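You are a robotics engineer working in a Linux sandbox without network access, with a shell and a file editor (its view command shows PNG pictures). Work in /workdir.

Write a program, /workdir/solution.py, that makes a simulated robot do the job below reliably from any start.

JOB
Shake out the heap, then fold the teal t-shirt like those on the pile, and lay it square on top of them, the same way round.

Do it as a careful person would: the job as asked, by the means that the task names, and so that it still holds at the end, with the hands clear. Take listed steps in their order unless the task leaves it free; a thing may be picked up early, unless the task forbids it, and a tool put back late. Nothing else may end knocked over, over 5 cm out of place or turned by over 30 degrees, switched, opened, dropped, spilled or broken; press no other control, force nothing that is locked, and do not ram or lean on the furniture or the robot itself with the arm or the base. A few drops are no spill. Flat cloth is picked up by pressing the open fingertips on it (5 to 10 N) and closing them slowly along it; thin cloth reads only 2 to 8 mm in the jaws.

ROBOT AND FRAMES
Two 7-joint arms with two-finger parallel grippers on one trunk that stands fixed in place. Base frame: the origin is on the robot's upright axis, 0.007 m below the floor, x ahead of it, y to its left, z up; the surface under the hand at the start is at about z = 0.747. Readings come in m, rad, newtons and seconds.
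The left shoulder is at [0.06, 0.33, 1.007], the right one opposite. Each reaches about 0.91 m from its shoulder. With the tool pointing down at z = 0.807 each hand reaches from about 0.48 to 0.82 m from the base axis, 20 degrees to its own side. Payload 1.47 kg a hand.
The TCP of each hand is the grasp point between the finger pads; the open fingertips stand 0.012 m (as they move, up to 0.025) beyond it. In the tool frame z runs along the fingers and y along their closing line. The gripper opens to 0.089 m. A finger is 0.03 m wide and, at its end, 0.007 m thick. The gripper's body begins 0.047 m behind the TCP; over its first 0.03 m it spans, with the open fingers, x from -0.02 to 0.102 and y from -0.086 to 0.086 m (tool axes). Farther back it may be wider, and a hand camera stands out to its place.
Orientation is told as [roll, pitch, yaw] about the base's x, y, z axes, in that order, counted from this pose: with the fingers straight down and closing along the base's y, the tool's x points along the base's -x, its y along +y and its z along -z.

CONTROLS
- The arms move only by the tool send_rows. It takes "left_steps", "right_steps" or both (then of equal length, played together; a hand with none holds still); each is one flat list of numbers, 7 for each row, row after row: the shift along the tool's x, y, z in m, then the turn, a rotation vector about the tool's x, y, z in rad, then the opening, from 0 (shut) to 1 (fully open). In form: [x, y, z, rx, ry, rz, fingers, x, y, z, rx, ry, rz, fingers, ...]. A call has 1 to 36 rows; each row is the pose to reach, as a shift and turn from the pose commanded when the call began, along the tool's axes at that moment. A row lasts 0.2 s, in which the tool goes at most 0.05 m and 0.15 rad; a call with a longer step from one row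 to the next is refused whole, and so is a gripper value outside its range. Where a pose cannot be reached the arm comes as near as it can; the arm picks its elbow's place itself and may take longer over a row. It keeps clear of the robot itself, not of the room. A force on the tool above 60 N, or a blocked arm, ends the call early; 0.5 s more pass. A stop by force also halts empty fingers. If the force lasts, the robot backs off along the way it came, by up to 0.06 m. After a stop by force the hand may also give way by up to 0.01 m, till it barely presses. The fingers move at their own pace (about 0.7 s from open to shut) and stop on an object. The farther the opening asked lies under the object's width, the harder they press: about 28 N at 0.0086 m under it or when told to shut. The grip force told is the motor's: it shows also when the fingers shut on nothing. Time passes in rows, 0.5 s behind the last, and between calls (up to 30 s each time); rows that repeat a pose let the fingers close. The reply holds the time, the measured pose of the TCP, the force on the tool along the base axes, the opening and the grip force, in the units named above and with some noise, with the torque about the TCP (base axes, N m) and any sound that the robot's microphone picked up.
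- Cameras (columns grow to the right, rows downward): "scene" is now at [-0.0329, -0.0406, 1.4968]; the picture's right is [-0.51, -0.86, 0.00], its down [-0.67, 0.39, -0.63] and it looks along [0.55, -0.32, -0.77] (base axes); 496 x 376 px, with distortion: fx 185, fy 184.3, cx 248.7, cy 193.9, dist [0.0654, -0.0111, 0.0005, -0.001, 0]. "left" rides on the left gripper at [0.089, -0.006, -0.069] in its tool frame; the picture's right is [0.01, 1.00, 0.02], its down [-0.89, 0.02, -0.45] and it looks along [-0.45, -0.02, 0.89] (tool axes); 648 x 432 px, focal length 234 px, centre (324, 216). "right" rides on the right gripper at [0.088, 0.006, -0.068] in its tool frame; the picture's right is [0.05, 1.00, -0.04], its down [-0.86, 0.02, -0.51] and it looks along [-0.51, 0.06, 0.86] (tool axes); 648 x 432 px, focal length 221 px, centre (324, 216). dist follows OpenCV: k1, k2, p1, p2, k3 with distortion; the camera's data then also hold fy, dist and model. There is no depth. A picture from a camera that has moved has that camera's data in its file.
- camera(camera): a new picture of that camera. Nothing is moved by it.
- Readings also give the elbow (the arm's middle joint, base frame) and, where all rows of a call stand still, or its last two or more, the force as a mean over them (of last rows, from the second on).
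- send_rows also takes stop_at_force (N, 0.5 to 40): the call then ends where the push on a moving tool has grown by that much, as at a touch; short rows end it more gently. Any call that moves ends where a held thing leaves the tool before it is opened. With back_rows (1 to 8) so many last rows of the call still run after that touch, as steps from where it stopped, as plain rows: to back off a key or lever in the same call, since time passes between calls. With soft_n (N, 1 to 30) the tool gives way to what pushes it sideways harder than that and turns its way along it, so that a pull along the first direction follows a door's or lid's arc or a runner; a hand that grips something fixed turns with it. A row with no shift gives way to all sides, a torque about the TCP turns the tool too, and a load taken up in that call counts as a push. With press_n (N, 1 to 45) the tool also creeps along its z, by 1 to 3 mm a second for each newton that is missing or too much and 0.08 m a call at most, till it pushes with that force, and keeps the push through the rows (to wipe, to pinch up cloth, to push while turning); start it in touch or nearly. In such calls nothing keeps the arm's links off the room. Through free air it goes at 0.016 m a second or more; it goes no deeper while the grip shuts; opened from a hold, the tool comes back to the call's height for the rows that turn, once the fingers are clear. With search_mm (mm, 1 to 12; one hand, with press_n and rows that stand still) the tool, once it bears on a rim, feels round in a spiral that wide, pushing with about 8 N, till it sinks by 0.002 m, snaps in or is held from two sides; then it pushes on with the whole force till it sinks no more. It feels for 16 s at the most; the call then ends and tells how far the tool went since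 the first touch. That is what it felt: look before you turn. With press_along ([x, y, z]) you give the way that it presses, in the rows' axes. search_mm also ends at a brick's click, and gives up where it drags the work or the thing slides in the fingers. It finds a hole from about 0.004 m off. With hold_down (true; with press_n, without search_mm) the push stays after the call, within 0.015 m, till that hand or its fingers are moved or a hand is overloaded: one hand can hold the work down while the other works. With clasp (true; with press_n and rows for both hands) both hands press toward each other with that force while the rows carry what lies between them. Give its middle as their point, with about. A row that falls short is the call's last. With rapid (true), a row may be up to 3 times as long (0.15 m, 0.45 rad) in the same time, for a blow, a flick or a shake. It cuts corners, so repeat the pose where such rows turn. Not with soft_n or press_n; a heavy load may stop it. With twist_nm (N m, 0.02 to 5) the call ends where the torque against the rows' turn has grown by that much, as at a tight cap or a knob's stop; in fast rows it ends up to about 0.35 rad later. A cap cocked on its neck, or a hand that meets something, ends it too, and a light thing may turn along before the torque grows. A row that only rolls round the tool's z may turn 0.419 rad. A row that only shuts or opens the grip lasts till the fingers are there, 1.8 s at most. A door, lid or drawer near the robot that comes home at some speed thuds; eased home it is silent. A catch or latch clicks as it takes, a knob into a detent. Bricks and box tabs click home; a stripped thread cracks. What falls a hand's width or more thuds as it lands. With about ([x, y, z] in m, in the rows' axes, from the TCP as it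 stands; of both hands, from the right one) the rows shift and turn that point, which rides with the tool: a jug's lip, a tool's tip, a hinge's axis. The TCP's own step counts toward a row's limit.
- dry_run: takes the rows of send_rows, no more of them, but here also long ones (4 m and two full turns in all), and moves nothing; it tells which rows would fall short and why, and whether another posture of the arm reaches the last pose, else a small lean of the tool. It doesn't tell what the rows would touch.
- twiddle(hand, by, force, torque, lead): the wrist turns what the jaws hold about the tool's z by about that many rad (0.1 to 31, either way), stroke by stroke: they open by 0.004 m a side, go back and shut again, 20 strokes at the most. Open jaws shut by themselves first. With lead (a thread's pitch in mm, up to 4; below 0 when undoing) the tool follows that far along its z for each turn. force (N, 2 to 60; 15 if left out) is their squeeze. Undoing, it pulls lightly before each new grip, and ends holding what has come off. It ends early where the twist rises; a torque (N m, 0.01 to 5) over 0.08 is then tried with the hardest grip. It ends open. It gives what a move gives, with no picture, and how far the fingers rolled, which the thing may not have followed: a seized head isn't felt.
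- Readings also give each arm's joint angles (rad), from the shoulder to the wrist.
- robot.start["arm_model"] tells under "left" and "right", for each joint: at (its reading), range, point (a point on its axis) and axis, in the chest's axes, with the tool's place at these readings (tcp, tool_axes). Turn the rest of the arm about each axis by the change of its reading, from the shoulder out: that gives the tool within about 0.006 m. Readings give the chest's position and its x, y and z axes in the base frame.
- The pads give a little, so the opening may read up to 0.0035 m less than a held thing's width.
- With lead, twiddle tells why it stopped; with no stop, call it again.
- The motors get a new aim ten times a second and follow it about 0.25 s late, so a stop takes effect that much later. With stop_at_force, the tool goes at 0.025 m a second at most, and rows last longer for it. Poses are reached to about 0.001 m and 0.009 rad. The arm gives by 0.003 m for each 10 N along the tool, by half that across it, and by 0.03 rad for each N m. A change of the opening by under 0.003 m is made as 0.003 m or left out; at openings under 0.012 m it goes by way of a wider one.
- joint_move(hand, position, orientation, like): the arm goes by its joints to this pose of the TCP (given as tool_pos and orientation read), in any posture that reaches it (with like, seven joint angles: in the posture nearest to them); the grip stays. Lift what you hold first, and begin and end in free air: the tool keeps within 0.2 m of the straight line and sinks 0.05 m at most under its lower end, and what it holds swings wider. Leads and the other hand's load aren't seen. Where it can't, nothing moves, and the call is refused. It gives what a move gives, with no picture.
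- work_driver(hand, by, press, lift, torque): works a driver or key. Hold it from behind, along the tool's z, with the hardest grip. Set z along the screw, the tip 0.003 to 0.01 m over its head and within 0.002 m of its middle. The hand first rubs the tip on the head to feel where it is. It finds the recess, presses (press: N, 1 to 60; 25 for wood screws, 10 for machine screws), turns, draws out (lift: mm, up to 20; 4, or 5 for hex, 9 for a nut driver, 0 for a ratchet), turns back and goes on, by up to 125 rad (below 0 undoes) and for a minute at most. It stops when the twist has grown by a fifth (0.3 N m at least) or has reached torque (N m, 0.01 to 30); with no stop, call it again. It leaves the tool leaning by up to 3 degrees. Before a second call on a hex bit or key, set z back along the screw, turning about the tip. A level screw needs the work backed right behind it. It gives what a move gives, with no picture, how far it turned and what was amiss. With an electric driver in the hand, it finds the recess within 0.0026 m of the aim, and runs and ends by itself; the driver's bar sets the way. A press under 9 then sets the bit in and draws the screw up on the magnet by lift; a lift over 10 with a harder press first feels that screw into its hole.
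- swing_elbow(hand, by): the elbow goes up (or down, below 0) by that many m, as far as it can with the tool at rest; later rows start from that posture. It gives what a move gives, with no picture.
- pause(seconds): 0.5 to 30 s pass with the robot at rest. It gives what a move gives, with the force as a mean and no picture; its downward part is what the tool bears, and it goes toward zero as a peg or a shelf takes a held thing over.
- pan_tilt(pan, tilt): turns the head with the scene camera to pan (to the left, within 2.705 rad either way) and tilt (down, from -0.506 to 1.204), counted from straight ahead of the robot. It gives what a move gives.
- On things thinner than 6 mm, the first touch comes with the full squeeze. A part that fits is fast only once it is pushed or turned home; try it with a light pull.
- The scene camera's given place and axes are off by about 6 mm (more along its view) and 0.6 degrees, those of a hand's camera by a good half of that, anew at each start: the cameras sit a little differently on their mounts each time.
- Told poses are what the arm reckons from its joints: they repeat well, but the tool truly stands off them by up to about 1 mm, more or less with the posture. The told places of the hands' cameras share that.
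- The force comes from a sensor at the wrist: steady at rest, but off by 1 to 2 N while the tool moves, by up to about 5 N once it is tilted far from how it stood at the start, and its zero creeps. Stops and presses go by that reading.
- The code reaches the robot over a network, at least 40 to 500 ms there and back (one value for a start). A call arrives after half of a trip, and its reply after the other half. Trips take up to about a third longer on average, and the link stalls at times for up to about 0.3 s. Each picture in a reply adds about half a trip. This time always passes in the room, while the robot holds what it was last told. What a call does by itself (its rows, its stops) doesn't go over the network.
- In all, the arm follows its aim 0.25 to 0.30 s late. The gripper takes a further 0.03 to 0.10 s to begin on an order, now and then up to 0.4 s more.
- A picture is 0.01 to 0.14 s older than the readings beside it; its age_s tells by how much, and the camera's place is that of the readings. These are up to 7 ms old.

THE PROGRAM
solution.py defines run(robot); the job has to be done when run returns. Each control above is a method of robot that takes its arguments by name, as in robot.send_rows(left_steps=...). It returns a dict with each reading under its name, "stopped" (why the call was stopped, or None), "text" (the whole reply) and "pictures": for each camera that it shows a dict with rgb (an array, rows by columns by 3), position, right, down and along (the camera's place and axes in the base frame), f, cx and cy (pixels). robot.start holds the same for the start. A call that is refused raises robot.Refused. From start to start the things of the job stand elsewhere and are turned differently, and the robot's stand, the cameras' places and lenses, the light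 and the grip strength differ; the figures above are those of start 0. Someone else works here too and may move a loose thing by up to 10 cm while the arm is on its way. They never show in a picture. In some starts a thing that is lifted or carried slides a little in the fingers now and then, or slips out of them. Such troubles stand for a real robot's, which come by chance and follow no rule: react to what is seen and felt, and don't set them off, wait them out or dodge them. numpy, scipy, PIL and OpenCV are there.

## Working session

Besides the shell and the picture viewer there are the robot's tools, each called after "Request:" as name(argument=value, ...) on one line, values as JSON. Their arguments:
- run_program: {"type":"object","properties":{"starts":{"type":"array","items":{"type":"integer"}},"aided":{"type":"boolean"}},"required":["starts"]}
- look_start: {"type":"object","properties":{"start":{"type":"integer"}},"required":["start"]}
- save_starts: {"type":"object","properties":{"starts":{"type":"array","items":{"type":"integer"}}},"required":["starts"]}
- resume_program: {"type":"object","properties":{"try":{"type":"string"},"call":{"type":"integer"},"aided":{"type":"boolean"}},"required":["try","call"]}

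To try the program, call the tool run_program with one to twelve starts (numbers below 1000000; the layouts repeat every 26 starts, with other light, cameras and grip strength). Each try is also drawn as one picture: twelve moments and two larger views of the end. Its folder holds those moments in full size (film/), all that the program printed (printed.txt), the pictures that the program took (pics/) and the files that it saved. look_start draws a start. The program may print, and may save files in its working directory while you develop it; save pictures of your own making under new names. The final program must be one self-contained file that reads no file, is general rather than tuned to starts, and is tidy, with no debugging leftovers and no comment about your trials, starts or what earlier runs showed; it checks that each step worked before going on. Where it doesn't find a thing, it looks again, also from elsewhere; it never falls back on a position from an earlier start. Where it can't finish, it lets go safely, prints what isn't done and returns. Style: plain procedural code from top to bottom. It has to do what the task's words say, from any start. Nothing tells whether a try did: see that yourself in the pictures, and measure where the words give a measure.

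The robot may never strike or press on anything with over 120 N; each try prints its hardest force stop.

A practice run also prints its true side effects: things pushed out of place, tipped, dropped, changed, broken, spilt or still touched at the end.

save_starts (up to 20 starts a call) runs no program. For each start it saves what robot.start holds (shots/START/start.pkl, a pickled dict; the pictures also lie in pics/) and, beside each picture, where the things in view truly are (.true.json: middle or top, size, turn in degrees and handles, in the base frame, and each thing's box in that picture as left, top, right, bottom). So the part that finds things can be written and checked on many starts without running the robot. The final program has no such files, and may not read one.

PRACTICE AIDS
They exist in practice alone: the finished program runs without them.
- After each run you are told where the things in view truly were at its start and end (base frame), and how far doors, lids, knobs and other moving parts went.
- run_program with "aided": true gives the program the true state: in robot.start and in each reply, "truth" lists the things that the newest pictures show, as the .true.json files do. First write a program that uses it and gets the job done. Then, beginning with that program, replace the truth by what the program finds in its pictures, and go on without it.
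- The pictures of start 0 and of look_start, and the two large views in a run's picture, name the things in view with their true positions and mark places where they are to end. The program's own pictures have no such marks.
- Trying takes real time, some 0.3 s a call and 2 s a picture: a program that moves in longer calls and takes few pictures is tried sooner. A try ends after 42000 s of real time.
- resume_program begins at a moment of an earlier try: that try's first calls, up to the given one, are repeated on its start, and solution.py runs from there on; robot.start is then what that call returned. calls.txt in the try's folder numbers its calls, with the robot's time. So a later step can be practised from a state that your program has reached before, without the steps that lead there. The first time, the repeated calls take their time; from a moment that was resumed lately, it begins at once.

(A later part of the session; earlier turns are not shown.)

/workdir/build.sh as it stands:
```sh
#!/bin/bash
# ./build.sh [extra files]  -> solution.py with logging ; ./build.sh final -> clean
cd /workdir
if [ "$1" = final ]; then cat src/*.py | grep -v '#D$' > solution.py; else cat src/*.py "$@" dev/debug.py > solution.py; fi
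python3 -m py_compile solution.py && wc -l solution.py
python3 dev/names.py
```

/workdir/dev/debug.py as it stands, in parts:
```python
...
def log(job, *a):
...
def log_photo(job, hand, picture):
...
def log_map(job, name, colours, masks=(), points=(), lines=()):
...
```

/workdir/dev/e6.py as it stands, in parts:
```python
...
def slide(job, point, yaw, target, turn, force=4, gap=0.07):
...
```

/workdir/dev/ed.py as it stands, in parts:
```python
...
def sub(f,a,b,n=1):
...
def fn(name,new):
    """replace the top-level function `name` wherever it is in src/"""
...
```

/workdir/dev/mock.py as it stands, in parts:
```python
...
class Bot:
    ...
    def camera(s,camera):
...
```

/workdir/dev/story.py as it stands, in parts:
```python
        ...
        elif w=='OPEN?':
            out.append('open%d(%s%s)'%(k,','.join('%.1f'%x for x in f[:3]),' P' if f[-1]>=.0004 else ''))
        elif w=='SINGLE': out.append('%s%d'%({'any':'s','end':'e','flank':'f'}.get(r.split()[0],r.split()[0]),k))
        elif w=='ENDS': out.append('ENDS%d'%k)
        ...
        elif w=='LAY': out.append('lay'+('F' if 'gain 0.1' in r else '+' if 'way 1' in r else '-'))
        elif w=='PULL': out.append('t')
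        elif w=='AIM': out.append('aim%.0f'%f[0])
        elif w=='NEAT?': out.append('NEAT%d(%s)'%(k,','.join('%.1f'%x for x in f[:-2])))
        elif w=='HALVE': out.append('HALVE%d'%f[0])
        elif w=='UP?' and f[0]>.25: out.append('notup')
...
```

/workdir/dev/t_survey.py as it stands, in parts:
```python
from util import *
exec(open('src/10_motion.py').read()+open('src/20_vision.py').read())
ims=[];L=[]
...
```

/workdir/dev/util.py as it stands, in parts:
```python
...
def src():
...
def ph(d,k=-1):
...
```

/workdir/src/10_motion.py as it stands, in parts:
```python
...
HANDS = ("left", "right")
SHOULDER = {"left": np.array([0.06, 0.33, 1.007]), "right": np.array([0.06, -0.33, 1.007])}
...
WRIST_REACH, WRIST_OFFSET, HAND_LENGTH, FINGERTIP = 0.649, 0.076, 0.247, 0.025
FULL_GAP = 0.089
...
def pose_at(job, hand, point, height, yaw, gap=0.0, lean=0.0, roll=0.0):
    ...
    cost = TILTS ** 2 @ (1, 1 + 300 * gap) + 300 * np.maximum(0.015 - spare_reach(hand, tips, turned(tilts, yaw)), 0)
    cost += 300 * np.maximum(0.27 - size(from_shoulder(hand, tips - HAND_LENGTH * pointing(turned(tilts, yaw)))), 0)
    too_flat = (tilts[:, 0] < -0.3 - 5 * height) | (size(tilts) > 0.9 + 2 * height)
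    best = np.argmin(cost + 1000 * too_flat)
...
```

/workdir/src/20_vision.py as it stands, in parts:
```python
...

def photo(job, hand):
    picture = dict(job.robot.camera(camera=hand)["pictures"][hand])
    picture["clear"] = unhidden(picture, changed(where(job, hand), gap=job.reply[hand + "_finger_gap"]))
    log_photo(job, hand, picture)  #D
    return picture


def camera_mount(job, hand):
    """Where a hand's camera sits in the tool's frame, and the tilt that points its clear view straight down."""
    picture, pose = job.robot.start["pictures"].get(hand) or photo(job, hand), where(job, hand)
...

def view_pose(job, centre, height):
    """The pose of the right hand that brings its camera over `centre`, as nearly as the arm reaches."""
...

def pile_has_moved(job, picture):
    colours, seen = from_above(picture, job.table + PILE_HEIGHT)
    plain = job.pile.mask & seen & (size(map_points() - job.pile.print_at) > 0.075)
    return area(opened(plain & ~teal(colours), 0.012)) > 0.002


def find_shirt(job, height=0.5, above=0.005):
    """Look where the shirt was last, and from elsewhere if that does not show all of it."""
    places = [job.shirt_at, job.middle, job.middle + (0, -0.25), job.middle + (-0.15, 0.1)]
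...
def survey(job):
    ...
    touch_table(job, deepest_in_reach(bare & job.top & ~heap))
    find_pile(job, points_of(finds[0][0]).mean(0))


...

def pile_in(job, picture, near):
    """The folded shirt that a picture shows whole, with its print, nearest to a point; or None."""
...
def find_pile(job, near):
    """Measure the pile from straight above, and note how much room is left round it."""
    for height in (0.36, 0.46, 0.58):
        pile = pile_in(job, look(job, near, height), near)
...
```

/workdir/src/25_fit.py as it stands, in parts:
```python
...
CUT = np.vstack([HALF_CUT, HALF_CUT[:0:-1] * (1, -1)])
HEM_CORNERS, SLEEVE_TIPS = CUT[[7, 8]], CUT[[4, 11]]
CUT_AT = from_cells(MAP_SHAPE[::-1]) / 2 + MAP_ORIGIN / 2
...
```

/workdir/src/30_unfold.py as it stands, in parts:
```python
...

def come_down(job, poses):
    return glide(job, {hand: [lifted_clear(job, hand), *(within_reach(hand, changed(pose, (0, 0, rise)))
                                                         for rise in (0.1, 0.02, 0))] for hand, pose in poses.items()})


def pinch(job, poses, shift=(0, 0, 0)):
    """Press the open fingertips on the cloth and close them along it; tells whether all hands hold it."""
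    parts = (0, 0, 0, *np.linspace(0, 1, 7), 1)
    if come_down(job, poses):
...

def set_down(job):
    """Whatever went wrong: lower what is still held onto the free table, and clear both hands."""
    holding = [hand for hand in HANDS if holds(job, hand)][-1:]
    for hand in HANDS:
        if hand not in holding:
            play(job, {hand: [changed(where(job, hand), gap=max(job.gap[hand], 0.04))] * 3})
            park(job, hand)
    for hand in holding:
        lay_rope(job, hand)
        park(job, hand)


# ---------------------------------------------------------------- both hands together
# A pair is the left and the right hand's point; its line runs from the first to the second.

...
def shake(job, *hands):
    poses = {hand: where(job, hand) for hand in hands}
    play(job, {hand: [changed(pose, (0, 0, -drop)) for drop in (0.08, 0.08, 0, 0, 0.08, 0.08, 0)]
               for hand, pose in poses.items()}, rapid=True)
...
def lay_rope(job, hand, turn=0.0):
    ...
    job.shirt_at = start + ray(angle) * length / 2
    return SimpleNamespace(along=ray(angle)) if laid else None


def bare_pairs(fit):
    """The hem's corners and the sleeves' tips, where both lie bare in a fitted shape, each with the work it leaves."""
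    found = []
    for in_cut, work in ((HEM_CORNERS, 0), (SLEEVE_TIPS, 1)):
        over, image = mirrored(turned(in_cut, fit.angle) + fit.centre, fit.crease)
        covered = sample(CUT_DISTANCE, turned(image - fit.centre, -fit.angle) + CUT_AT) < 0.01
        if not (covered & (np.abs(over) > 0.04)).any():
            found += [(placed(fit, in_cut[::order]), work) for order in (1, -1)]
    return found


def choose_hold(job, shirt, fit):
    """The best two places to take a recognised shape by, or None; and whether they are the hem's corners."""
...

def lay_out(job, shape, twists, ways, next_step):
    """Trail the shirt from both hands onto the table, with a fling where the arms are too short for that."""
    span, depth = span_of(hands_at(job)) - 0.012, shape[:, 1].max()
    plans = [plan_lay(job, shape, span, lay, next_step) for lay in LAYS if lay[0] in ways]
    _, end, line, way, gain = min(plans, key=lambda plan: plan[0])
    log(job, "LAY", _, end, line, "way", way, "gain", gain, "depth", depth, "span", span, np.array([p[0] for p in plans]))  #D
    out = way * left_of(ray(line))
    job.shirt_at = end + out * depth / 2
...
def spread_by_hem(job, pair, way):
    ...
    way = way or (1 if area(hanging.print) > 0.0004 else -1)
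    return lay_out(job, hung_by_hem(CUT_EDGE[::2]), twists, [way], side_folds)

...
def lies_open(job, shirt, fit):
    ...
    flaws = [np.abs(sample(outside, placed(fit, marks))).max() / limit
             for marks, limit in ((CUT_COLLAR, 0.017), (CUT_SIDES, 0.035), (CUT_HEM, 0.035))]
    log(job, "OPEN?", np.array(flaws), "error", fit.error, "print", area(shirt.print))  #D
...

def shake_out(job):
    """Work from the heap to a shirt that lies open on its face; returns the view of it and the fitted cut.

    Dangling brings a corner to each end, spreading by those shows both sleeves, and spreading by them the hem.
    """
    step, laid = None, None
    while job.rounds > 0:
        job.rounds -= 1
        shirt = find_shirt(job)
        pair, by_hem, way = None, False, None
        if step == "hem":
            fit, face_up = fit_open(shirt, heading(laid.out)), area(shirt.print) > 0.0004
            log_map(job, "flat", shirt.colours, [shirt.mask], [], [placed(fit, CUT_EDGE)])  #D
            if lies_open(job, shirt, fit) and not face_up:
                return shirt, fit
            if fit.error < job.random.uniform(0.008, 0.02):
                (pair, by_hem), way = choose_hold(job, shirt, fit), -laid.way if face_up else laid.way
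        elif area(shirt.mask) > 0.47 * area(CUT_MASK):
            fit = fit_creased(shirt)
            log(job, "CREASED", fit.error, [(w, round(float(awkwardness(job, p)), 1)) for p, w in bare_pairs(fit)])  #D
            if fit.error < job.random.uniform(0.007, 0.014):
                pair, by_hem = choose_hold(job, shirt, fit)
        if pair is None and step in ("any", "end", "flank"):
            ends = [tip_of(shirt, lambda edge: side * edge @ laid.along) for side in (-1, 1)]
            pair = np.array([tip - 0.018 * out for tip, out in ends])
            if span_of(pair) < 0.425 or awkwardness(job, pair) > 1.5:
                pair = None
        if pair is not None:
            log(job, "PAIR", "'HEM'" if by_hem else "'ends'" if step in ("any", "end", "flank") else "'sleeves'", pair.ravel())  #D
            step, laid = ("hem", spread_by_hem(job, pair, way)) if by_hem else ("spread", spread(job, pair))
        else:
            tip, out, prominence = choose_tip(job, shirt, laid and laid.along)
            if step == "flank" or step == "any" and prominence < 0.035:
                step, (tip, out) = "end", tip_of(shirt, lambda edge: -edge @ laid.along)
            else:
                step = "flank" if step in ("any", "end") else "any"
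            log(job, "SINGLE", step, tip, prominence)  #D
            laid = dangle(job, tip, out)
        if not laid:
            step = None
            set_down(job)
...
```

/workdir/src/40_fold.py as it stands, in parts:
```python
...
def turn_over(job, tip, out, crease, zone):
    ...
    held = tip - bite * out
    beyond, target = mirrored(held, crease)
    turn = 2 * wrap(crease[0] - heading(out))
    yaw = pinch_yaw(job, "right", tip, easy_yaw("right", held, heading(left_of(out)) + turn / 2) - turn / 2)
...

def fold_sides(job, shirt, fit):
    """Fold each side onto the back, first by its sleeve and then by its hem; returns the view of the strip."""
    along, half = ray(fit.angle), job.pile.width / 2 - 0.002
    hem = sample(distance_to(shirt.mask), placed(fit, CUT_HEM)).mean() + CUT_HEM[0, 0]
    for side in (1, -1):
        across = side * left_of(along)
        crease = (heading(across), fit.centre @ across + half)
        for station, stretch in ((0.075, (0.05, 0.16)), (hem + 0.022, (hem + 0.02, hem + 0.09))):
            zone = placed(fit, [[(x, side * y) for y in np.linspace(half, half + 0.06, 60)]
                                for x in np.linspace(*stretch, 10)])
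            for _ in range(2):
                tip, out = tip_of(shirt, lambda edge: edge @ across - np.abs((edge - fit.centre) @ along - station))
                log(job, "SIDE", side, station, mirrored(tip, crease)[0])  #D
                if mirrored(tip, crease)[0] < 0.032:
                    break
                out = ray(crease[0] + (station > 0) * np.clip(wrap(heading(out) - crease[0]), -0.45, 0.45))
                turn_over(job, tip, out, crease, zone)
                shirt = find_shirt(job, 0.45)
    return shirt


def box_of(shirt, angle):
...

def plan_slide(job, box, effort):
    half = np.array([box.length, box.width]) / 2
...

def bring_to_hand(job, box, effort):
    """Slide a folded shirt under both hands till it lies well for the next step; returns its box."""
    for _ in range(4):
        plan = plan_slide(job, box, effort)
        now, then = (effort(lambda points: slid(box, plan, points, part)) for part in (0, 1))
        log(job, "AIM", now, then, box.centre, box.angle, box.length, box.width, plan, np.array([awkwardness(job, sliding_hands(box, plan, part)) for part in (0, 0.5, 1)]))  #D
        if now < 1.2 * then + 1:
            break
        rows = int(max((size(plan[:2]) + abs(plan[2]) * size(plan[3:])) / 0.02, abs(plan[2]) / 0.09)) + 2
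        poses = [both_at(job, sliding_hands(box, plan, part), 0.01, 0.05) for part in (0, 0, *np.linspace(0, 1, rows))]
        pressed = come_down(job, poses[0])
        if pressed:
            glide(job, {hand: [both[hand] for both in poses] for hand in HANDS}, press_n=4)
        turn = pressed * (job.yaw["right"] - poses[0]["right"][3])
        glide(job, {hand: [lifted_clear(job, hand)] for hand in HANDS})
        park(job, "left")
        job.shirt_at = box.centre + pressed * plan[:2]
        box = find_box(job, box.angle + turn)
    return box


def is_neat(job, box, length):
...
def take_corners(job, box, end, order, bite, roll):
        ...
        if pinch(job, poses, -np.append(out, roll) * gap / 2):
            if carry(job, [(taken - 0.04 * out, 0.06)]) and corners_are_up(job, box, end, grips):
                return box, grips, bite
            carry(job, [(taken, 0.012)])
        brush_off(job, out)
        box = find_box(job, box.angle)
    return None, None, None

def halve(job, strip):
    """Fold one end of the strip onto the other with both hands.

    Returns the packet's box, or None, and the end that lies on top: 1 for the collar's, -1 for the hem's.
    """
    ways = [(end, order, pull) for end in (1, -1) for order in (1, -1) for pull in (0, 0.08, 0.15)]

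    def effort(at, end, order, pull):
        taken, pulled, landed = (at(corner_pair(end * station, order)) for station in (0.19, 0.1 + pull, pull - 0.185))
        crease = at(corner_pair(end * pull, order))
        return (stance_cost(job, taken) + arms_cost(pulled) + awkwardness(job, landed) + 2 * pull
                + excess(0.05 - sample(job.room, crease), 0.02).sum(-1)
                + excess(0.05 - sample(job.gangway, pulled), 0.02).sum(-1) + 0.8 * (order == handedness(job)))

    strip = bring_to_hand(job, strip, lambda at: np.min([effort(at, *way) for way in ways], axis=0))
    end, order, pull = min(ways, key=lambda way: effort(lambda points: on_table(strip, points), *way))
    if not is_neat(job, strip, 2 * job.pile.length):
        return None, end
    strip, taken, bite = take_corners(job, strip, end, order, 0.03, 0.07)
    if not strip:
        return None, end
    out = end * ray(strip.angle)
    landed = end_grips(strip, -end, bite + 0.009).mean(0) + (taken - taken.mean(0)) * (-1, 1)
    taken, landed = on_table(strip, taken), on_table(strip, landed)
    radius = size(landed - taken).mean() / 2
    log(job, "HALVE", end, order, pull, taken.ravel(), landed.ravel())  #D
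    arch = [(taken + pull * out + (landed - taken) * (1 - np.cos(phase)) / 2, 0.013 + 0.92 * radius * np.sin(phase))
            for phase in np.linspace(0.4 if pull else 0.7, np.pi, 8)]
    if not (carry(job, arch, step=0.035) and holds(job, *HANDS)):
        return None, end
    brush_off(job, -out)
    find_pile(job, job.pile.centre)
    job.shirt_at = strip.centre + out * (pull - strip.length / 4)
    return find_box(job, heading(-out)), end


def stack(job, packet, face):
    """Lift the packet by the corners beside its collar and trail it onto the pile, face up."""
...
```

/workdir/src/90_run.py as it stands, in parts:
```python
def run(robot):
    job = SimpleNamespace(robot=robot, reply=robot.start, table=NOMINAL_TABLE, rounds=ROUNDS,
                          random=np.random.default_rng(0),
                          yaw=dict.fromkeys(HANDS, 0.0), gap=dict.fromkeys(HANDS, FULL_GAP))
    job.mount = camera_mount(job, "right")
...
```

View /workdir/view/a.png

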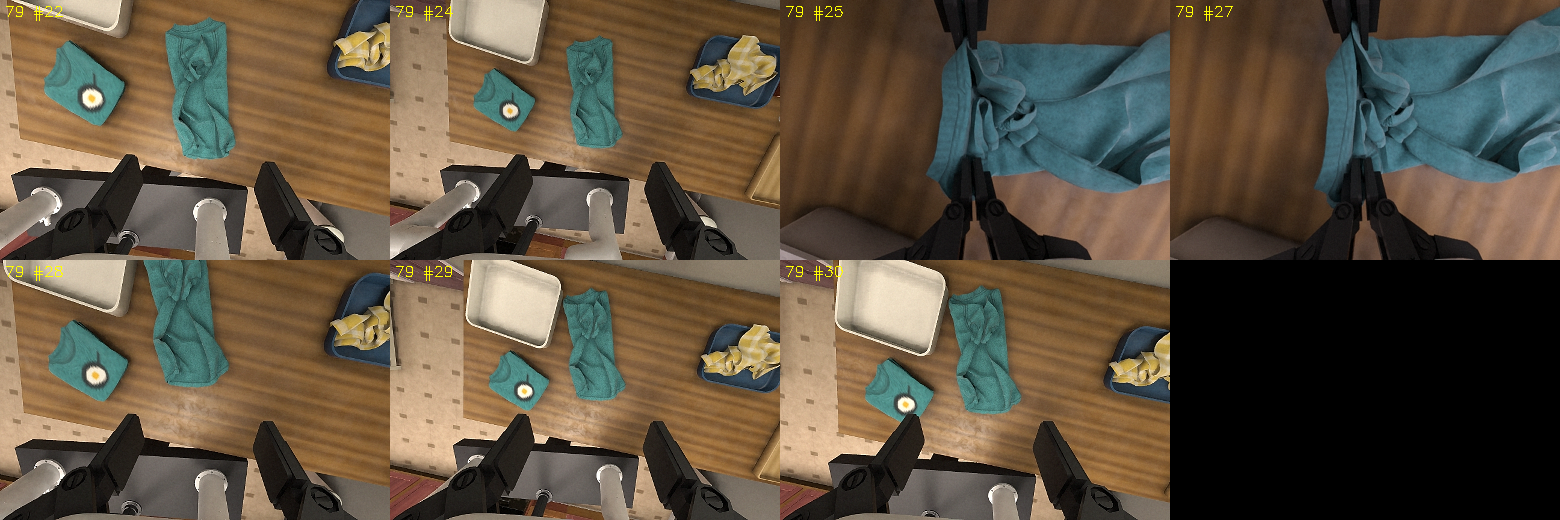

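```bash
cd /workdir && cp -r src old/src_028 && cat > dev/edit1.py <<'E'
from ed import *
sub('10_motion.py','''    cost += 300 * np.maximum(0.27 - size(from_shoulder(hand, tips - HAND_LENGTH * pointing(turned(tilts, yaw)))), 0)
''','''    wrists = tips - HAND_LENGTH * pointing(turned(tilts, yaw))
    cost += 300 * sum(np.maximum(0.27 - size(from_shoulder(side, wrists)), 0) for side in HANDS)
''')
fn('photo','''
def photo(job, hand):
    picture = dict(job.robot.camera(camera=hand)["pictures"][hand])
    pose = changed(where(job, hand), gap=job.reply[hand + "_finger_gap"])
    picture["clear"] = unhidden(picture, pose)
    picture["position"] = picture["position"] + axes(pose) @ job.lens_shift[hand]
    log_photo(job, hand, picture)  #D
    return picture
''')
fn('view_pose','''
def view_pose(job, centre, height, yaw):
    """The pose of the right hand that brings its camera over `centre`, as nearly as the arm reaches."""
    lens, tilt = job.mount
    pose = np.array([*centre, job.table + height, yaw, *(tilt * ray(yaw)), FULL_GAP])
    pose[:3] -= axes(pose) @ lens
    pose[0] = max(pose[0], 0.27)
    while spare_reach("right", fingertips(pose), pose[4:6]) < 0.02:
        pose[:3] += 0.01 * unit(SHOULDER["right"] - pose[:3])
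    return pose
''')
fn('look','''
def look(job, centre, height, yaw=0.0):
    travel(job, "right", view_pose(job, centre, height, yaw))
    return photo(job, "right")
''')
fn('pile_has_moved','''
def pile_has_moved(job, picture):
    colours, seen = from_above(picture, job.table + PILE_HEIGHT)
    around = size(map_points() - job.pile.print_at) < 0.06
    printed = print_in(colours, job.pile.mask) & around
    log(job, "MOVED?", seen[around].all(), printed.any() and size(points_of(printed).mean(0) - job.pile.print_at))  #D
    return seen[around].all() and not (printed.any() and size(points_of(printed).mean(0) - job.pile.print_at) < 0.012)
''')
sub('20_vision.py','''    find_pile(job, points_of(finds[0][0]).mean(0))
''','''    align_camera(job)
    find_pile(job, points_of(finds[0][0]).mean(0))
''')
sub('20_vision.py','''def pile_in(job''','''def align_camera(job):
    """Correct the right camera's place by how far the heap seems to move when the hand makes half a turn."""
    spot = SHOULDER["right"][:2] + 0.45 * unit(from_shoulder("right", job.shirt_at))
    centres = []
    for yaw in (-np.pi / 2, np.pi / 2):
        colours, seen = from_above(look(job, spot, 0.45, yaw), job.table + 0.02)
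        centres += [points_of(thing).mean(0) for thing in teal_things(colours, seen)
                    if sample(thing, job.shirt_at) and not (grown(thing, 0.006) & ~seen).any()]
    log(job, "ALIGN", np.ravel(centres))  #D
    if len(centres) == 2 and size(centres[1] - centres[0]) < 0.03:
        shift = np.append(left_of(centres[1] - centres[0]) / 2, 0)
        job.lens_shift["right"] = shift @ axes(view_pose(job, spot, 0.45, 0.0))


def pile_in(job''')
sub('20_vision.py','for height in (0.36, 0.46, 0.58):','for height in (0.4, 0.5, 0.58):')
sub('90_run.py','''                          random=np.random.default_rng(0),
''','''                          random=np.random.default_rng(0), lens_shift=dict.fromkeys(HANDS, np.zeros(3)),
''')
fn('come_down','''
def come_down(job, poses):
    if any(spare_reach(hand, fingertips(pose), pose[4:6]) < 0.008 for hand, pose in poses.items()):
        log(job, "UNREACHABLE")  #D
        return False
    return glide(job, {hand: [lifted_clear(job, hand), *(within_reach(hand, changed(pose, (0, 0, rise)))
                                                         for rise in (0.1, 0.02, 0))] for hand, pose in poses.items()})
''')
fn('set_down','''
def set_down(job):
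    """Whatever went wrong: trail what is still held onto the free table, and clear both hands."""
    holding, laid = [hand for hand in HANDS if holds(job, hand)][-1:], None
    for hand in HANDS:
        if hand not in holding:
            if job.gap[hand] < 0.03:
                play(job, {hand: [changed(where(job, hand), gap=0.04)] * 3})
            park(job, hand)
    for hand in holding:
        laid = lay_rope(job, hand)
        park(job, hand)
    return laid
''')
sub('30_unfold.py','''    return SimpleNamespace(along=ray(angle)) if laid else None''','''    return SimpleNamespace(along=ray(angle)) if laid and hand == "right" else None''')
fn('bare_pairs','''
def bare_pairs(fit):
    """The hem's corners and the sleeves' tips, where both lie bare in a fitted shape, each with its name."""
    found = []
    for in_cut, name in ((HEM_CORNERS, "hem"), (SLEEVE_TIPS, "sleeves")):
        over, image = mirrored(turned(in_cut, fit.angle) + fit.centre, fit.crease)
        covered = sample(CUT_DISTANCE, turned(image - fit.centre, -fit.angle) + CUT_AT) < 0.01
        if not (covered & (np.abs(over) > 0.04)).any():
            found += [(placed(fit, in_cut[::order]), name) for order in (1, -1)]
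    return found
''')
fn('choose_hold','''
def choose_hold(job, shirt, fit, wanted):
    """The best two places to take a recognised shape by and their name, if any are within reach."""
    options = [(np.inf, None, None)]
    for guesses, name in bare_pairs(fit):
        tips = [tip_of(shirt, lambda edge: 0.9 * edge @ unit(guess - shirt.centre) - size(edge - guess))
                for guess in guesses]
        pair = np.array([tip - 0.018 * out for tip, out in tips])
        if awkwardness(job, pair) < 1.5:
            options.append(((name != wanted) + 0.5 * awkwardness(job, pair), pair, name))
    return min(options, key=lambda option: option[0])[1:]
''')
sub('30_unfold.py','''def lay_out(job, shape, twists, ways, next_step):
    """Trail the shirt from both hands onto the table, with a fling where the arms are too short for that."""
    span, depth = span_of(hands_at(job)) - 0.012, shape[:, 1].max()
    plans = [plan_lay(job, shape, span, lay, next_step) for lay in LAYS if lay[0] in ways]
    _, end, line, way, gain = min(plans, key=lambda plan: plan[0])
    log(job, "LAY", _, end, line, "way", way, "gain", gain, "depth", depth, "span", span, np.array([p[0] for p in plans]))  #D
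''','''def lay_out(job, shape, twists, ways, next_step, limit=np.inf):
    """Trail the shirt from both hands onto the table, with a fling where the arms are too short for that.

    `ways` holds a cost for each way that is allowed.
    """
    span, depth = span_of(hands_at(job)) - 0.012, shape[:, 1].max()
    plans = [plan_lay(job, shape, span, (way, gain, risk + ways[way]), next_step)
             for way, gain, risk in LAYS if way in ways]
    cost, end, line, way, gain = min(plans, key=lambda plan: plan[0])
    log(job, "LAY", cost, end, line, "way", way, "gain", gain, "depth", depth, "span", span, np.array([p[0] for p in plans]))  #D
    if cost > limit:
        return None
''')
fn('spread','''
def spread(job, pair, way):
    """Shake the shirt out by two far ends, and lay it down so that better holds come within reach."""
    hanging, twists = hold_up(job, pair, span_of(pair) - 0.03, span_of(pair) + 0.12)
    if not hanging:
        return None
    fit = fit_creased(hanging)
    log(job, "HANG span", span_of(hands_at(job)), "open", area(hanging.mask) / area(CUT_MASK), "error", fit.error, "print", area(hanging.print), [w for _, w in bare_pairs(fit)])  #D
    log_map(job, "hang", hanging.colours, [hanging.mask, hanging.print], [HANG_ORIGIN], [placed(fit, CUT_EDGE)])  #D

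    def next_hold(at):
        return np.min([(name != "hem") + 4 * np.tanh(awkwardness(job, at((points - HANG_ORIGIN) * (1, -1))) / 3)
                       for points, name in bare_pairs(fit)] or [0], axis=0)

    face_down = 1 if area(hanging.print) > 0.0004 else way or -1
    hem_is_next = any(name == "hem" for _, name in bare_pairs(fit))
    return lay_out(job, (outline(hanging.mask)[::16] - HANG_ORIGIN) * (1, -1), twists,
                   {face_down: 0, -face_down: 2 * hem_is_next}, next_hold)
''')
sub('30_unfold.py','''twists, [way], side_folds)''','''twists, {way: 0}, side_folds, 3.8 * leeway_of(job))''')
sub('30_unfold.py','''(CUT_COLLAR, 0.017), (CUT_SIDES, 0.035), (CUT_HEM, 0.035))]''','''(CUT_COLLAR, 0.015), (CUT_SHOULDERS, 0.022), (CUT_SIDES, 0.03), (CUT_HEM, 0.045))]''')
sub('25_fit.py','''HEM_CORNERS, SLEEVE_TIPS = CUT[[7, 8]], CUT[[4, 11]]''','''HEM_CORNERS, SLEEVE_TIPS, CUT_SHOULDERS = CUT[[7, 8]], CUT[[4, 11]], CUT[[3, 12]]''')
fn('shake_out','''
def shake_out(job):
    """Work from the heap to a shirt that lies open on its face; returns the view of it and the fitted cut.

    Dangling brings a corner to each end, spreading by those shows both sleeves, and spreading by them the hem.
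    """
    step, laid = None, None
    while job.rounds > 0:
        job.rounds -= 1
        shirt = find_shirt(job)
        pair, hold, way = None, None, None
        if step == "hem":
            fit, face_up = fit_open(shirt, heading(laid.out)), area(shirt.print) > 0.0004
            log_map(job, "flat", shirt.colours, [shirt.mask], [], [placed(fit, CUT_EDGE)])  #D
            if lies_open(job, shirt, fit) and not face_up:
                return shirt, fit
            if fit.error < job.random.uniform(0.008, 0.02):
                pair, hold = choose_hold(job, shirt, fit, "sleeves")
                way = laid.way * (-1) ** (int(face_up) + (hold == "sleeves"))
        elif area(shirt.mask) > 0.47 * area(CUT_MASK):
            fit = fit_creased(shirt)
            log(job, "CREASED", fit.error, [(w, round(float(awkwardness(job, p)), 1)) for p, w in bare_pairs(fit)])  #D
            if fit.error < job.random.uniform(0.007, 0.014):
                pair, hold = choose_hold(job, shirt, fit, "hem")
        if not hold and step in ("any", "end", "flank"):
            ends = [tip_of(shirt, lambda edge: side * edge @ laid.along) for side in (-1, 1)]
            pair = np.array([tip - 0.018 * out for tip, out in ends])
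            log(job, "ROPE", span_of(pair), awkwardness(job, pair))  #D
            hold = "ends" if span_of(pair) > 0.425 and awkwardness(job, pair) < 1.5 else None
        if hold:
            log(job, "PAIR", repr(hold), pair.ravel())  #D
            step, laid = hold, (spread_by_hem if hold == "hem" else spread)(job, pair, way)
        else:
            tip, out, prominence = choose_tip(job, shirt, laid and laid.along)
            if laid and (step in (None, "flank") or step == "any" and prominence < 0.035):
                step, (tip, out) = "end", tip_of(shirt, lambda edge: -edge @ laid.along)
            else:
                step = "flank" if step in ("any", "end") else "any"
            log(job, "SINGLE", step, tip, prominence)  #D
            laid = dangle(job, tip, out)
        if not laid:
            step, laid = None, set_down(job)
    raise Unfinished("the t-shirt is not folded: it would not come to lie neatly")
''')
E
python3 dev/edit1.py; python3 dev/seq.py 0.7 8 0.31 028_start86:27:35 028_start79:31:37; grep -h "SINGLE" runs/028_start86/log.txt | tail -8 | cut -c1-80
```

```text
[114 299/2646] SINGLE any [ 0.524 -0.182] 0.012793799862265587
[122 333/3177] SINGLE end [ 0.412 -0.458] 0.012000000104308128
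[130 361/3540] SINGLE flank [ 0.348 -0.508] 0.005600000265985727
[138 392/3912] SINGLE end [ 0.46  -0.312] 0.019575200974941254
[146 429/4273] SINGLE flank [ 0.554 -0.294] 0.021193798631429672
[154 462/4637] SINGLE end [ 0.404 -0.374] 0.027727856996841993
[162 499/5220] SINGLE flank [ 0.536 -0.312] 0.028446796735688895
[171 532/5942] SINGLE end [ 0.424 -0.3  ] 0.010787599720060825
```

View /workdir/view/a.png

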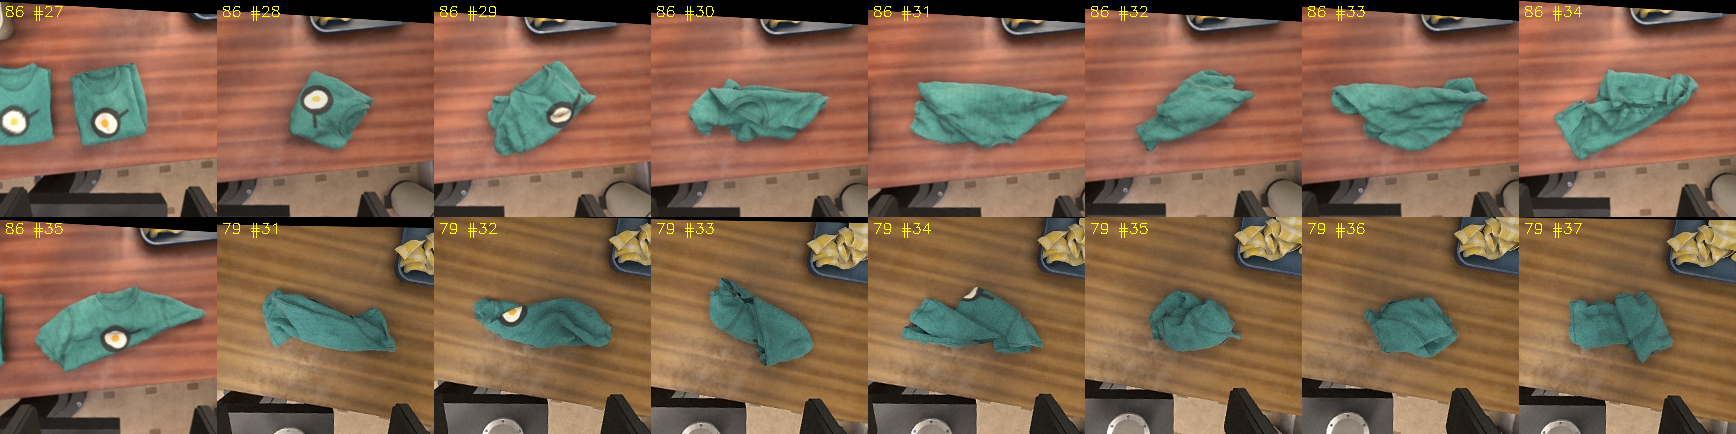

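```bash
cd /workdir && cat > dev/edit2.py <<'E'
from ed import *
fn('dangle','''
def dangle(job, shirt, step, laid):
    """Shake the shirt out by one bit of it and lay it down at full length; returns the bit's name, and how it lies.

    A bundle from which nothing sticks out is taken by its top layer only, so that the others fall away.
    """
    tip, out, prominence = choose_tip(job, shirt, laid and laid.along)
    was_rope = laid and step in (None, "tip", "top", "flank")
    if was_rope and (prominence < 0.035 or step in (None, "flank")):
        step, (tip, out) = "end", tip_of(shirt, lambda edge: -edge @ laid.along)
    elif prominence < 0.035:
        depth = depth_in(shirt.mask)
        step, tip = "top", job.random.choice(points_of(depth > 0.75 * depth.max()))
    else:
        step = "flank" if step in ("tip", "top", "end") else "tip"
    log(job, "SINGLE", step, tip, prominence)  #D
    yaw = pinch_yaw(job, "right", tip, easy_yaw("right", tip, heading(out)))
    pose = pose_at(job, "right", tip - 0.018 * out, 0.008, yaw, 0.022 if step == "top" else 0.045)
    return step, pinch(job, {"right": pose}) and lay_rope(job, "right", np.pi * (ray(yaw) @ out < 0))
''')
sub('30_unfold.py','''            tip, out, prominence = choose_tip(job, shirt, laid and laid.along)
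            if laid and (step in (None, "flank") or step == "any" and prominence < 0.035):
                step, (tip, out) = "end", tip_of(shirt, lambda edge: -edge @ laid.along)
            else:
                step = "flank" if step in ("any", "end") else "any"
            log(job, "SINGLE", step, tip, prominence)  #D
            laid = dangle(job, tip, out)
''','''            step, laid = dangle(job, shirt, step, laid)
''')
sub('30_unfold.py','''step in ("any", "end", "flank"):''','''step in ("tip", "top", "end", "flank"):''')
sub('30_unfold.py','(0.08, 0.08, 0, 0, 0.08, 0.08, 0)','(0.1, 0.1, 0, 0, 0.1, 0.1, 0)')

fn('fold_sides','''
def fold_sides(job, shirt, fit):
    """Fold each side onto the back, by its hem and by its sleeve; returns the view of the strip."""
    along, half = ray(fit.angle), job.pile.width / 2 - 0.006
    hem = sample(distance_to(shirt.mask), placed(fit, CUT_HEM)).mean() + CUT_HEM[0, 0]
    for side in (1, -1):
        across = side * left_of(along)
        crease = (heading(across), fit.centre @ across + half)
        for station, stretch in ((hem + 0.022, (hem + 0.01, hem + 0.04)), (0.085, (0.05, 0.16)))[::ORDER]:
            zone = placed(fit, [[(x, side * y) for y in np.linspace(half, half + 0.06, 60)]
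                                for x in np.linspace(*stretch, 10)])
            for least in (0.02, 0.032):
                tip, out = tip_of(shirt, lambda edge: edge @ across - np.abs((edge - fit.centre) @ along - station))
                log(job, "SIDE", side, station, mirrored(tip, crease)[0])  #D
                if mirrored(tip, crease)[0] < least:
                    break
                out = ray(crease[0] + (station > 0) * np.clip(wrap(heading(out) - crease[0]), -0.45, 0.45))
                turn_over(job, tip, out, crease, zone)
                shirt = find_shirt(job, 0.45)
    return shirt
''')
sub('40_fold.py','''    beyond, target = mirrored(held, crease)
''','''    beyond = max(mirrored(held, crease)[0], 0.015)
    target = held - 2 * beyond * ray(crease[0])
''')
fn('plan_slide','''
def plan_slide(job, box, effort, hands):
    """The cost and plan of the best slide; one hand alone can shift the box, but not turn it."""
    half = np.array([box.length, box.width]) / 2
    spots = np.array([(x, y) for x in (-1, -0.5, 0, 0.5, 1) for y in (-1, 1)]) * half

    def cost(plans):
        total = 3 * np.log1p(effort(lambda points: slid(box, plans, points))) + size(plans[:, :2])
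        for part, margin in ((0.3, 0.005), (0.7, 0.005), (1, 0.045)):
            total += excess(margin - sample(job.gangway, slid(box, plans, spots, part)), 0.015).sum(1)
            total += excess(margin - 0.025 - sample(job.room, slid(box, plans, spots, part)), 0.03).sum(1)
        if hands == 1:
            return total + 0.7
        strain = np.max([awkwardness(job, sliding_hands(box, plans, part)) for part in (0, 0.3, 0.7, 1)], axis=0)
        return total + strain + excess(strain - 0.7, 0.2) + 0.2 * np.abs(plans[:, 2]) - 2 * size(plans[:, 3:]) / half[0]

    limits = np.array([0.25, 0.3, *(hands - 1) * np.abs([1.9, *(half - (0.04, 0.035))])])
    return cheapest(cost, -limits, limits)


def sliding_poses(job, box, plan, part):
    pair = sliding_hands(box, plan, part)
    if plan[3:].any():
        return both_at(job, pair, 0.01, 0.05)
    return {"right": pose_at(job, "right", pair[1], 0.01, easy_yaw("right", box.centre, box.angle + np.pi / 2), 0.085)}
''')
fn('bring_to_hand','''
def bring_to_hand(job, box, effort):
    """Slide a folded shirt under the fingertips till it lies well for the next step; returns its box."""
    for _ in range(5):
        plan = min((plan_slide(job, box, effort, hands) for hands in (1, 2)), key=lambda slide: slide[0])[1]
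        now, then = (effort(lambda points: slid(box, plan, points, part)) for part in (0, 1))
        log(job, "AIM", now, then, box.centre, box.angle, box.length, box.width, plan, np.array([awkwardness(job, sliding_hands(box, plan, part)) for part in (0, 0.5, 1)]))  #D
        if now < 1.2 * then + 0.7:
            break
        rows = int(max((size(plan[:2]) + abs(plan[2]) * size(plan[3:])) / 0.02, abs(plan[2]) / 0.09)) + 2
        poses = [sliding_poses(job, box, plan, part) for part in (0, 0, *np.linspace(0, 1, rows))]
        pressed = come_down(job, poses[0])
        if pressed:
            glide(job, {hand: [both[hand] for both in poses] for hand in poses[0]}, press_n=4)
        turn = pressed * (job.yaw["right"] - poses[0]["right"][3])
        glide(job, {hand: [lifted_clear(job, hand)] for hand in poses[0]})
        park(job, "left")
        job.shirt_at = box.centre + pressed * plan[:2]
        box = find_box(job, box.angle + turn)
    return box
''')
sub('40_fold.py','''            if carry(job, [(taken - 0.04 * out, 0.06)]) and corners_are_up(job, box, end, grips):
                return box, grips, bite
            carry(job, [(taken, 0.012)])
        brush_off(job, out)
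''','''            if carry(job, [(taken - 0.07 * out, 0.07)]) and corners_are_up(job, box, end, grips):
                return box, grips, bite
            carry(job, [(taken, 0.012)])
        let_go(job, HANDS, 0.035 * out)
        park(job, "left")
''')
fn('halve','''
def halve(job, strip):
    """Fold one end of the strip onto the other with both hands, after drawing it nearer if the arms need that.

    Returns the packet's box, or None, and the end that lies on top: 1 for the collar's, -1 for the hem's.
    """
    ways = [(end, order, pull) for end in (1, -1) for order in (1, -1) for pull in (0, 0.05, 0.1, 0.15)]

    def effort(at, end, order, pull):
        taken, pulled, crease, landed = (at(corner_pair(end * station, order))
                                         for station in (0.19, 0.16 + pull, pull, pull - 0.185))
        return (stance_cost(job, taken) + awkwardness(job, landed) + 2 * pull + 0.8 * (order == handedness(job))
                + 0.3 * (end < 0) + (excess(0.05 - sample(job.room, crease), 0.015)
                                     + excess(0.05 - sample(job.gangway, pulled), 0.02)
                                     + excess(0.22 - size(from_shoulder("right", pulled)), 0.025)).sum(-1))

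    strip = bring_to_hand(job, strip, lambda at: np.min([effort(at, *way) for way in ways], axis=0))
    end, order, pull = min(ways, key=lambda way: effort(lambda points: on_table(strip, points), *way))
    if not is_neat(job, strip, 2 * job.pile.length):
        return None, end
    strip, taken, bite = take_corners(job, strip, end, order, 0.03, 0.07)
    if not strip:
        return None, end
    out = end * ray(strip.angle)
    landed = end_grips(strip, -end, bite + 0.009).mean(0) + (taken - taken.mean(0)) * (-1, 1)
    taken, landed = on_table(strip, taken) + pull * out, on_table(strip, landed) + pull * out
    radius = size(landed - taken).mean() / 2
    log(job, "HALVE", end, order, pull, taken.ravel(), landed.ravel())  #D
    draw = [(taken - 0.017 * out, 0.06)] if pull else []
    arch = [(taken + (landed - taken) * (1 - np.cos(phase)) / 2, 0.013 + 0.92 * radius * np.sin(phase))
            for phase in np.linspace(0.9, np.pi, 8)]
    if not (carry(job, draw + arch, step=0.035) and holds(job, *HANDS)):
        return None, end
    brush_off(job, -out)
    job.shirt_at = strip.centre + out * (pull - strip.length / 4)
    return find_box(job, heading(-out)), end
''')
E
python3 dev/edit2.py
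cat > dev/variant.py <<'E'
import os as _os
def snap(job, cam='scene'):
    log_photo(job, 'scene', job.robot.camera(camera=cam)["pictures"][cam])
ROUNDS = 11
_S = int((_os.getcwd().split('start') + ['1'])[1])
ORDER = -1 if _S % 4 == 3 else 1
def leeway_of(job):
    return 1.0 if job.rounds > 3 else 1.6
_neat = is_neat
def is_neat(job, box, length):
    _neat(job, box, length)
    job.rounds = 0
    return True
E
./build.sh dev/variant.py; grep -n "heading(-out)" src/*.py
```

```text
1439 solution.py
src/40_fold.py:234:    return find_box(job, heading(-out)), end
```

```bash
cd /workdir && sed -i "s/{'any':'s','end':'e','flank':'f'}/{'any':'s','tip':'s','top':'T','end':'e','flank':'f'}/; s/for x in f\[:3\])/for x in f[:-2])/; s/out.append('HALVE%d'%f\[0\])/out.append('HALVE%d,%.2f'%(f[0],f[2]))/; s/elif w=='PULL'/elif w=='UNREACHABLE': out.append('UNREACH')\n        elif w=='PULL'/; s/out.append('aim%.0f'%f\[0\])/out.append('aim%.0f%s'%(f[0],'' if f[10] else 'r'))/" dev/story.py && for r in 028_start88; do timeout 280 python3 dev/mock.py $r; grep -v ' mv\|photo' /tmp/mock/log.txt | cut -c1-130 | tail -24; done
cat > dev/t_slide.py <<'E'
from t_fit import *
import builtins
def halve_effort(job):
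    s=src(); a=s.index('    ways = [(end, order, pull)'); b=s.index('    strip = bring_to_hand(job, strip, lambda')
    G=dict(globals(),job=job); import textwrap; exec(textwrap.dedent(s[a:b]),G); return G['ways'],G['effort']
for a in sys.argv[1:]:
    d,k=a.split(':'); job,p,T=ph(d,int(k)); sh=shirt_in(job,p,0.014)
    box=box_of(sh,heading(np.array(T['neck'][:2])-sh.centre)); ways,eff=halve_effort(job)
    E=lambda at: np.min([eff(at,*w) for w in ways],axis=0); s=a[-5:]+' %s %.2f'%(box.centre,box.angle)
    for i in range(4):
        plan=min((plan_slide(job,box,E,h) for h in (1,2)),key=lambda x:x[0])[1]
        now,then=(E(lambda q: slid(box,plan,q,part)) for part in (0,1))
        if now<1.2*then+.7: break
        s+=' | %.1f>%.1f %s'%(now,then,np.round(plan[:3],2)); box.centre=box.centre+plan[:2]; box.angle+=plan[2]
    w=min(ways,key=lambda w: eff(lambda q:on_table(box,q),*w))
    print(s,'=> %.1f'%now,w,'left reach %.2f %.2f'%tuple(size(from_shoulder('left',on_table(box,corner_pair(w[0]*st,w[1]))[0])) for st in (0.19,w[2]-0.185)))
E
python3 dev/t_slide.py 028_start78:19 028_start79:22 028_start80:24 028_start81:21 028_start82:24 028_start84:28 028_start85:24 028_start86:21 028_start87:18 028_start87:35 028_start88:22 028_start89:20 028_start89:40
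```

```text
Not done: the pile is not to be seen
[68 0/4] CREASED 0.0063920911961619885 [('sleeves', 18.3), ('sleeves', 320.7)]
[68 0/4] ROPE 0.3749630681456521 1.2829258950898883
[68 0/4] SINGLE top [ 0.45  -0.358] 0.007193800527602434
[77 0/4] MOVED? True 0.0007874888073218949
[80 0/4] MOVED? True 0.00013318783399061216
[80 0/5] CREASED 0.00595714581215912 [('sleeves', 14.7), ('sleeves', 336.3)]
[80 0/5] ROPE 0.26699447444070307 1.92778653251523
[80 0/5] SINGLE end [ 0.684 -0.234] 0.00800000037997961
[89 0/5] MOVED? True 0.0006436047526951481
[92 0/5] MOVED? True 0.0005816803930284895
[92 0/6] CREASED 0.007177925263660632 [('hem', 9.7), ('hem', 181.2), ('sleeves', 100.3), ('sleeves', 36.4)]
[92 0/6] ROPE 0.41108477585355097 1.6304057788969453
[92 0/6] SINGLE top [ 0.528 -0.304] 0.0028000001329928637
[101 0/6] MOVED? True 0.004314511784096754
[104 0/6] MOVED? True 0.0004405830264365298
[104 0/6] ROPE 0.2198209705678147 0.22117549357635893
[104 0/6] SINGLE end [ 0.604 -0.218] 0.0020000000949949026
[113 0/6] MOVED? True 0.001876136103098068
[113 0/6] ROPE 0.2498821031467512 1.2103178808860031
[113 0/6] SINGLE top [ 0.52  -0.248] 0.004393800161778927
[122 0/6] MOVED? True 0.0016324692771482988
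[122 0/6] ROPE 0.2036652443004921 0.0
[122 0/6] SINGLE end [ 0.512 -0.15 ] 0.0
[131 0/7] MOVED? True 0.034689758767343794
78:19 [ 0.537 -0.384] -2.93 | 1.4>0.2 [-0.04  0.09  0.03] => 0.2 (1, -1, 0.05) left reach 0.64 0.76
79:22 [ 0.491 -0.277] 0.13 => 1.3 (1, 1, 0.05) left reach 0.80 0.63
80:24 [ 0.535 -0.314] -2.86 => 0.5 (1, -1, 0.05) left reach 0.69 0.80
81:21 [ 0.648 -0.339] -2.77 | 1.7>0.4 [-0.03  0.07  0.  ] => 0.4 (1, -1, 0.15) left reach 0.70 0.77
82:24 [ 0.635 -0.368] 0.27 | 3.5>1.9 [-0.02  0.05  0.  ] => 1.9 (-1, 1, 0.15) left reach 0.72 0.81
84:28 [ 0.536 -0.384] -2.93 | 1.4>0.3 [-0.03  0.08  0.04] => 0.3 (1, -1, 0.05) left reach 0.66 0.77
85:24 [ 0.47  -0.347] 0.18 => 2.0 (1, 1, 0) left reach 0.82 0.68
86:21 [ 0.574 -0.359] -2.86 | 1.2>0.1 [-0.07  0.09 -0.02] => 0.1 (1, -1, 0.05) left reach 0.63 0.75
87:18 [ 0.491 -0.411] -3.05 | 2.4>0.6 [0.   0.08 0.05] => 0.6 (1, -1, 0.05) left reach 0.66 0.80
87:35 [ 0.511 -0.356] 0.06 | 2.5>1.0 [-0.07  0.05  0.18] => 1.0 (1, 1, 0.05) left reach 0.76 0.64
88:22 [ 0.51  -0.325] 0.14 => 1.7 (-1, 1, 0.05) left reach 0.66 0.81
89:20 [ 0.499 -0.436] -2.95 | 3.1>1.4 [-0.01  0.04  0.01] => 1.4 (1, -1, 0.05) left reach 0.73 0.83
89:40 [ 0.502 -0.415] 0.21 => 3.3 (-1, 1, 0.05) left reach 0.76 0.86
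```

```bash
cd /workdir && cat > dev/edit3.py <<'E'
from ed import *
fn('awkwardness','''
def stretch_cost(hand, points):
    stretch = size(from_shoulder(hand, points))
    return excess(stretch - 0.68, 0.15) ** 2 + excess(stretch - 0.83, 0.015)


def awkwardness(job, pair):
    """How hard it is to put both hands on the table at once; 1 is about the limit."""
    return arms_cost(pair) + sum(crowding(job, hand, points) + stretch_cost(hand, points)
                                 for hand, points in zip(HANDS, np.moveaxis(pair, -2, 0)))
''')
sub('40_fold.py','''        total = 3 * np.log1p(effort(lambda points: slid(box, plans, points))) + size(plans[:, :2])
''','''        left_to_do = effort(lambda points: slid(box, plans, points))
        total = np.minimum(left_to_do, 6) + 2.5 * np.log1p(left_to_do) + size(plans[:, :2])
''')
sub('40_fold.py','''        return (stance_cost(job, taken) + awkwardness(job, landed) + 2 * pull + 0.8 * (order == handedness(job))
                + 0.3 * (end < 0) + (excess(0.05 - sample(job.room, crease), 0.015)
                                     + excess(0.05 - sample(job.gangway, pulled), 0.02)
                                     + excess(0.22 - size(from_shoulder("right", pulled)), 0.025)).sum(-1))
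''','''        tight = (excess(0.04 - sample(job.room, crease), 0.015) + excess(0.05 - sample(job.gangway, pulled), 0.02)
                 + excess(0.22 - size(from_shoulder("right", pulled)), 0.025)).sum(-1)
        return (stance_cost(job, taken) + stretch_cost("left", pulled[..., 0, :]) + awkwardness(job, landed) + tight
                + 2 * pull + 0.8 * (order == handedness(job)) + 0.3 * (end < 0))
''')
E
python3 dev/edit3.py; python3 dev/t_slide.py 028_start82:24 028_start85:24 028_start89:20 028_start89:40; ./build.sh dev/variant.py
```

```text
82:24 [ 0.635 -0.368] 0.27 | 6.8>1.9 [-0.02  0.06  0.  ] => 1.9 (-1, 1, 0.15) left reach 0.72 0.81
85:24 [ 0.47  -0.347] 0.18 => 2.2 (-1, 1, 0) left reach 0.68 0.82
89:20 [ 0.499 -0.436] -2.95 | 5.5>1.4 [ 0.02  0.08 -0.2 ] => 1.4 (1, -1, 0.1) left reach 0.67 0.82
89:40 [ 0.502 -0.415] 0.21 | 4.4>2.5 [-0.01  0.02  0.  ] => 2.5 (-1, 1, 0.05) left reach 0.73 0.83
1445 solution.py
```

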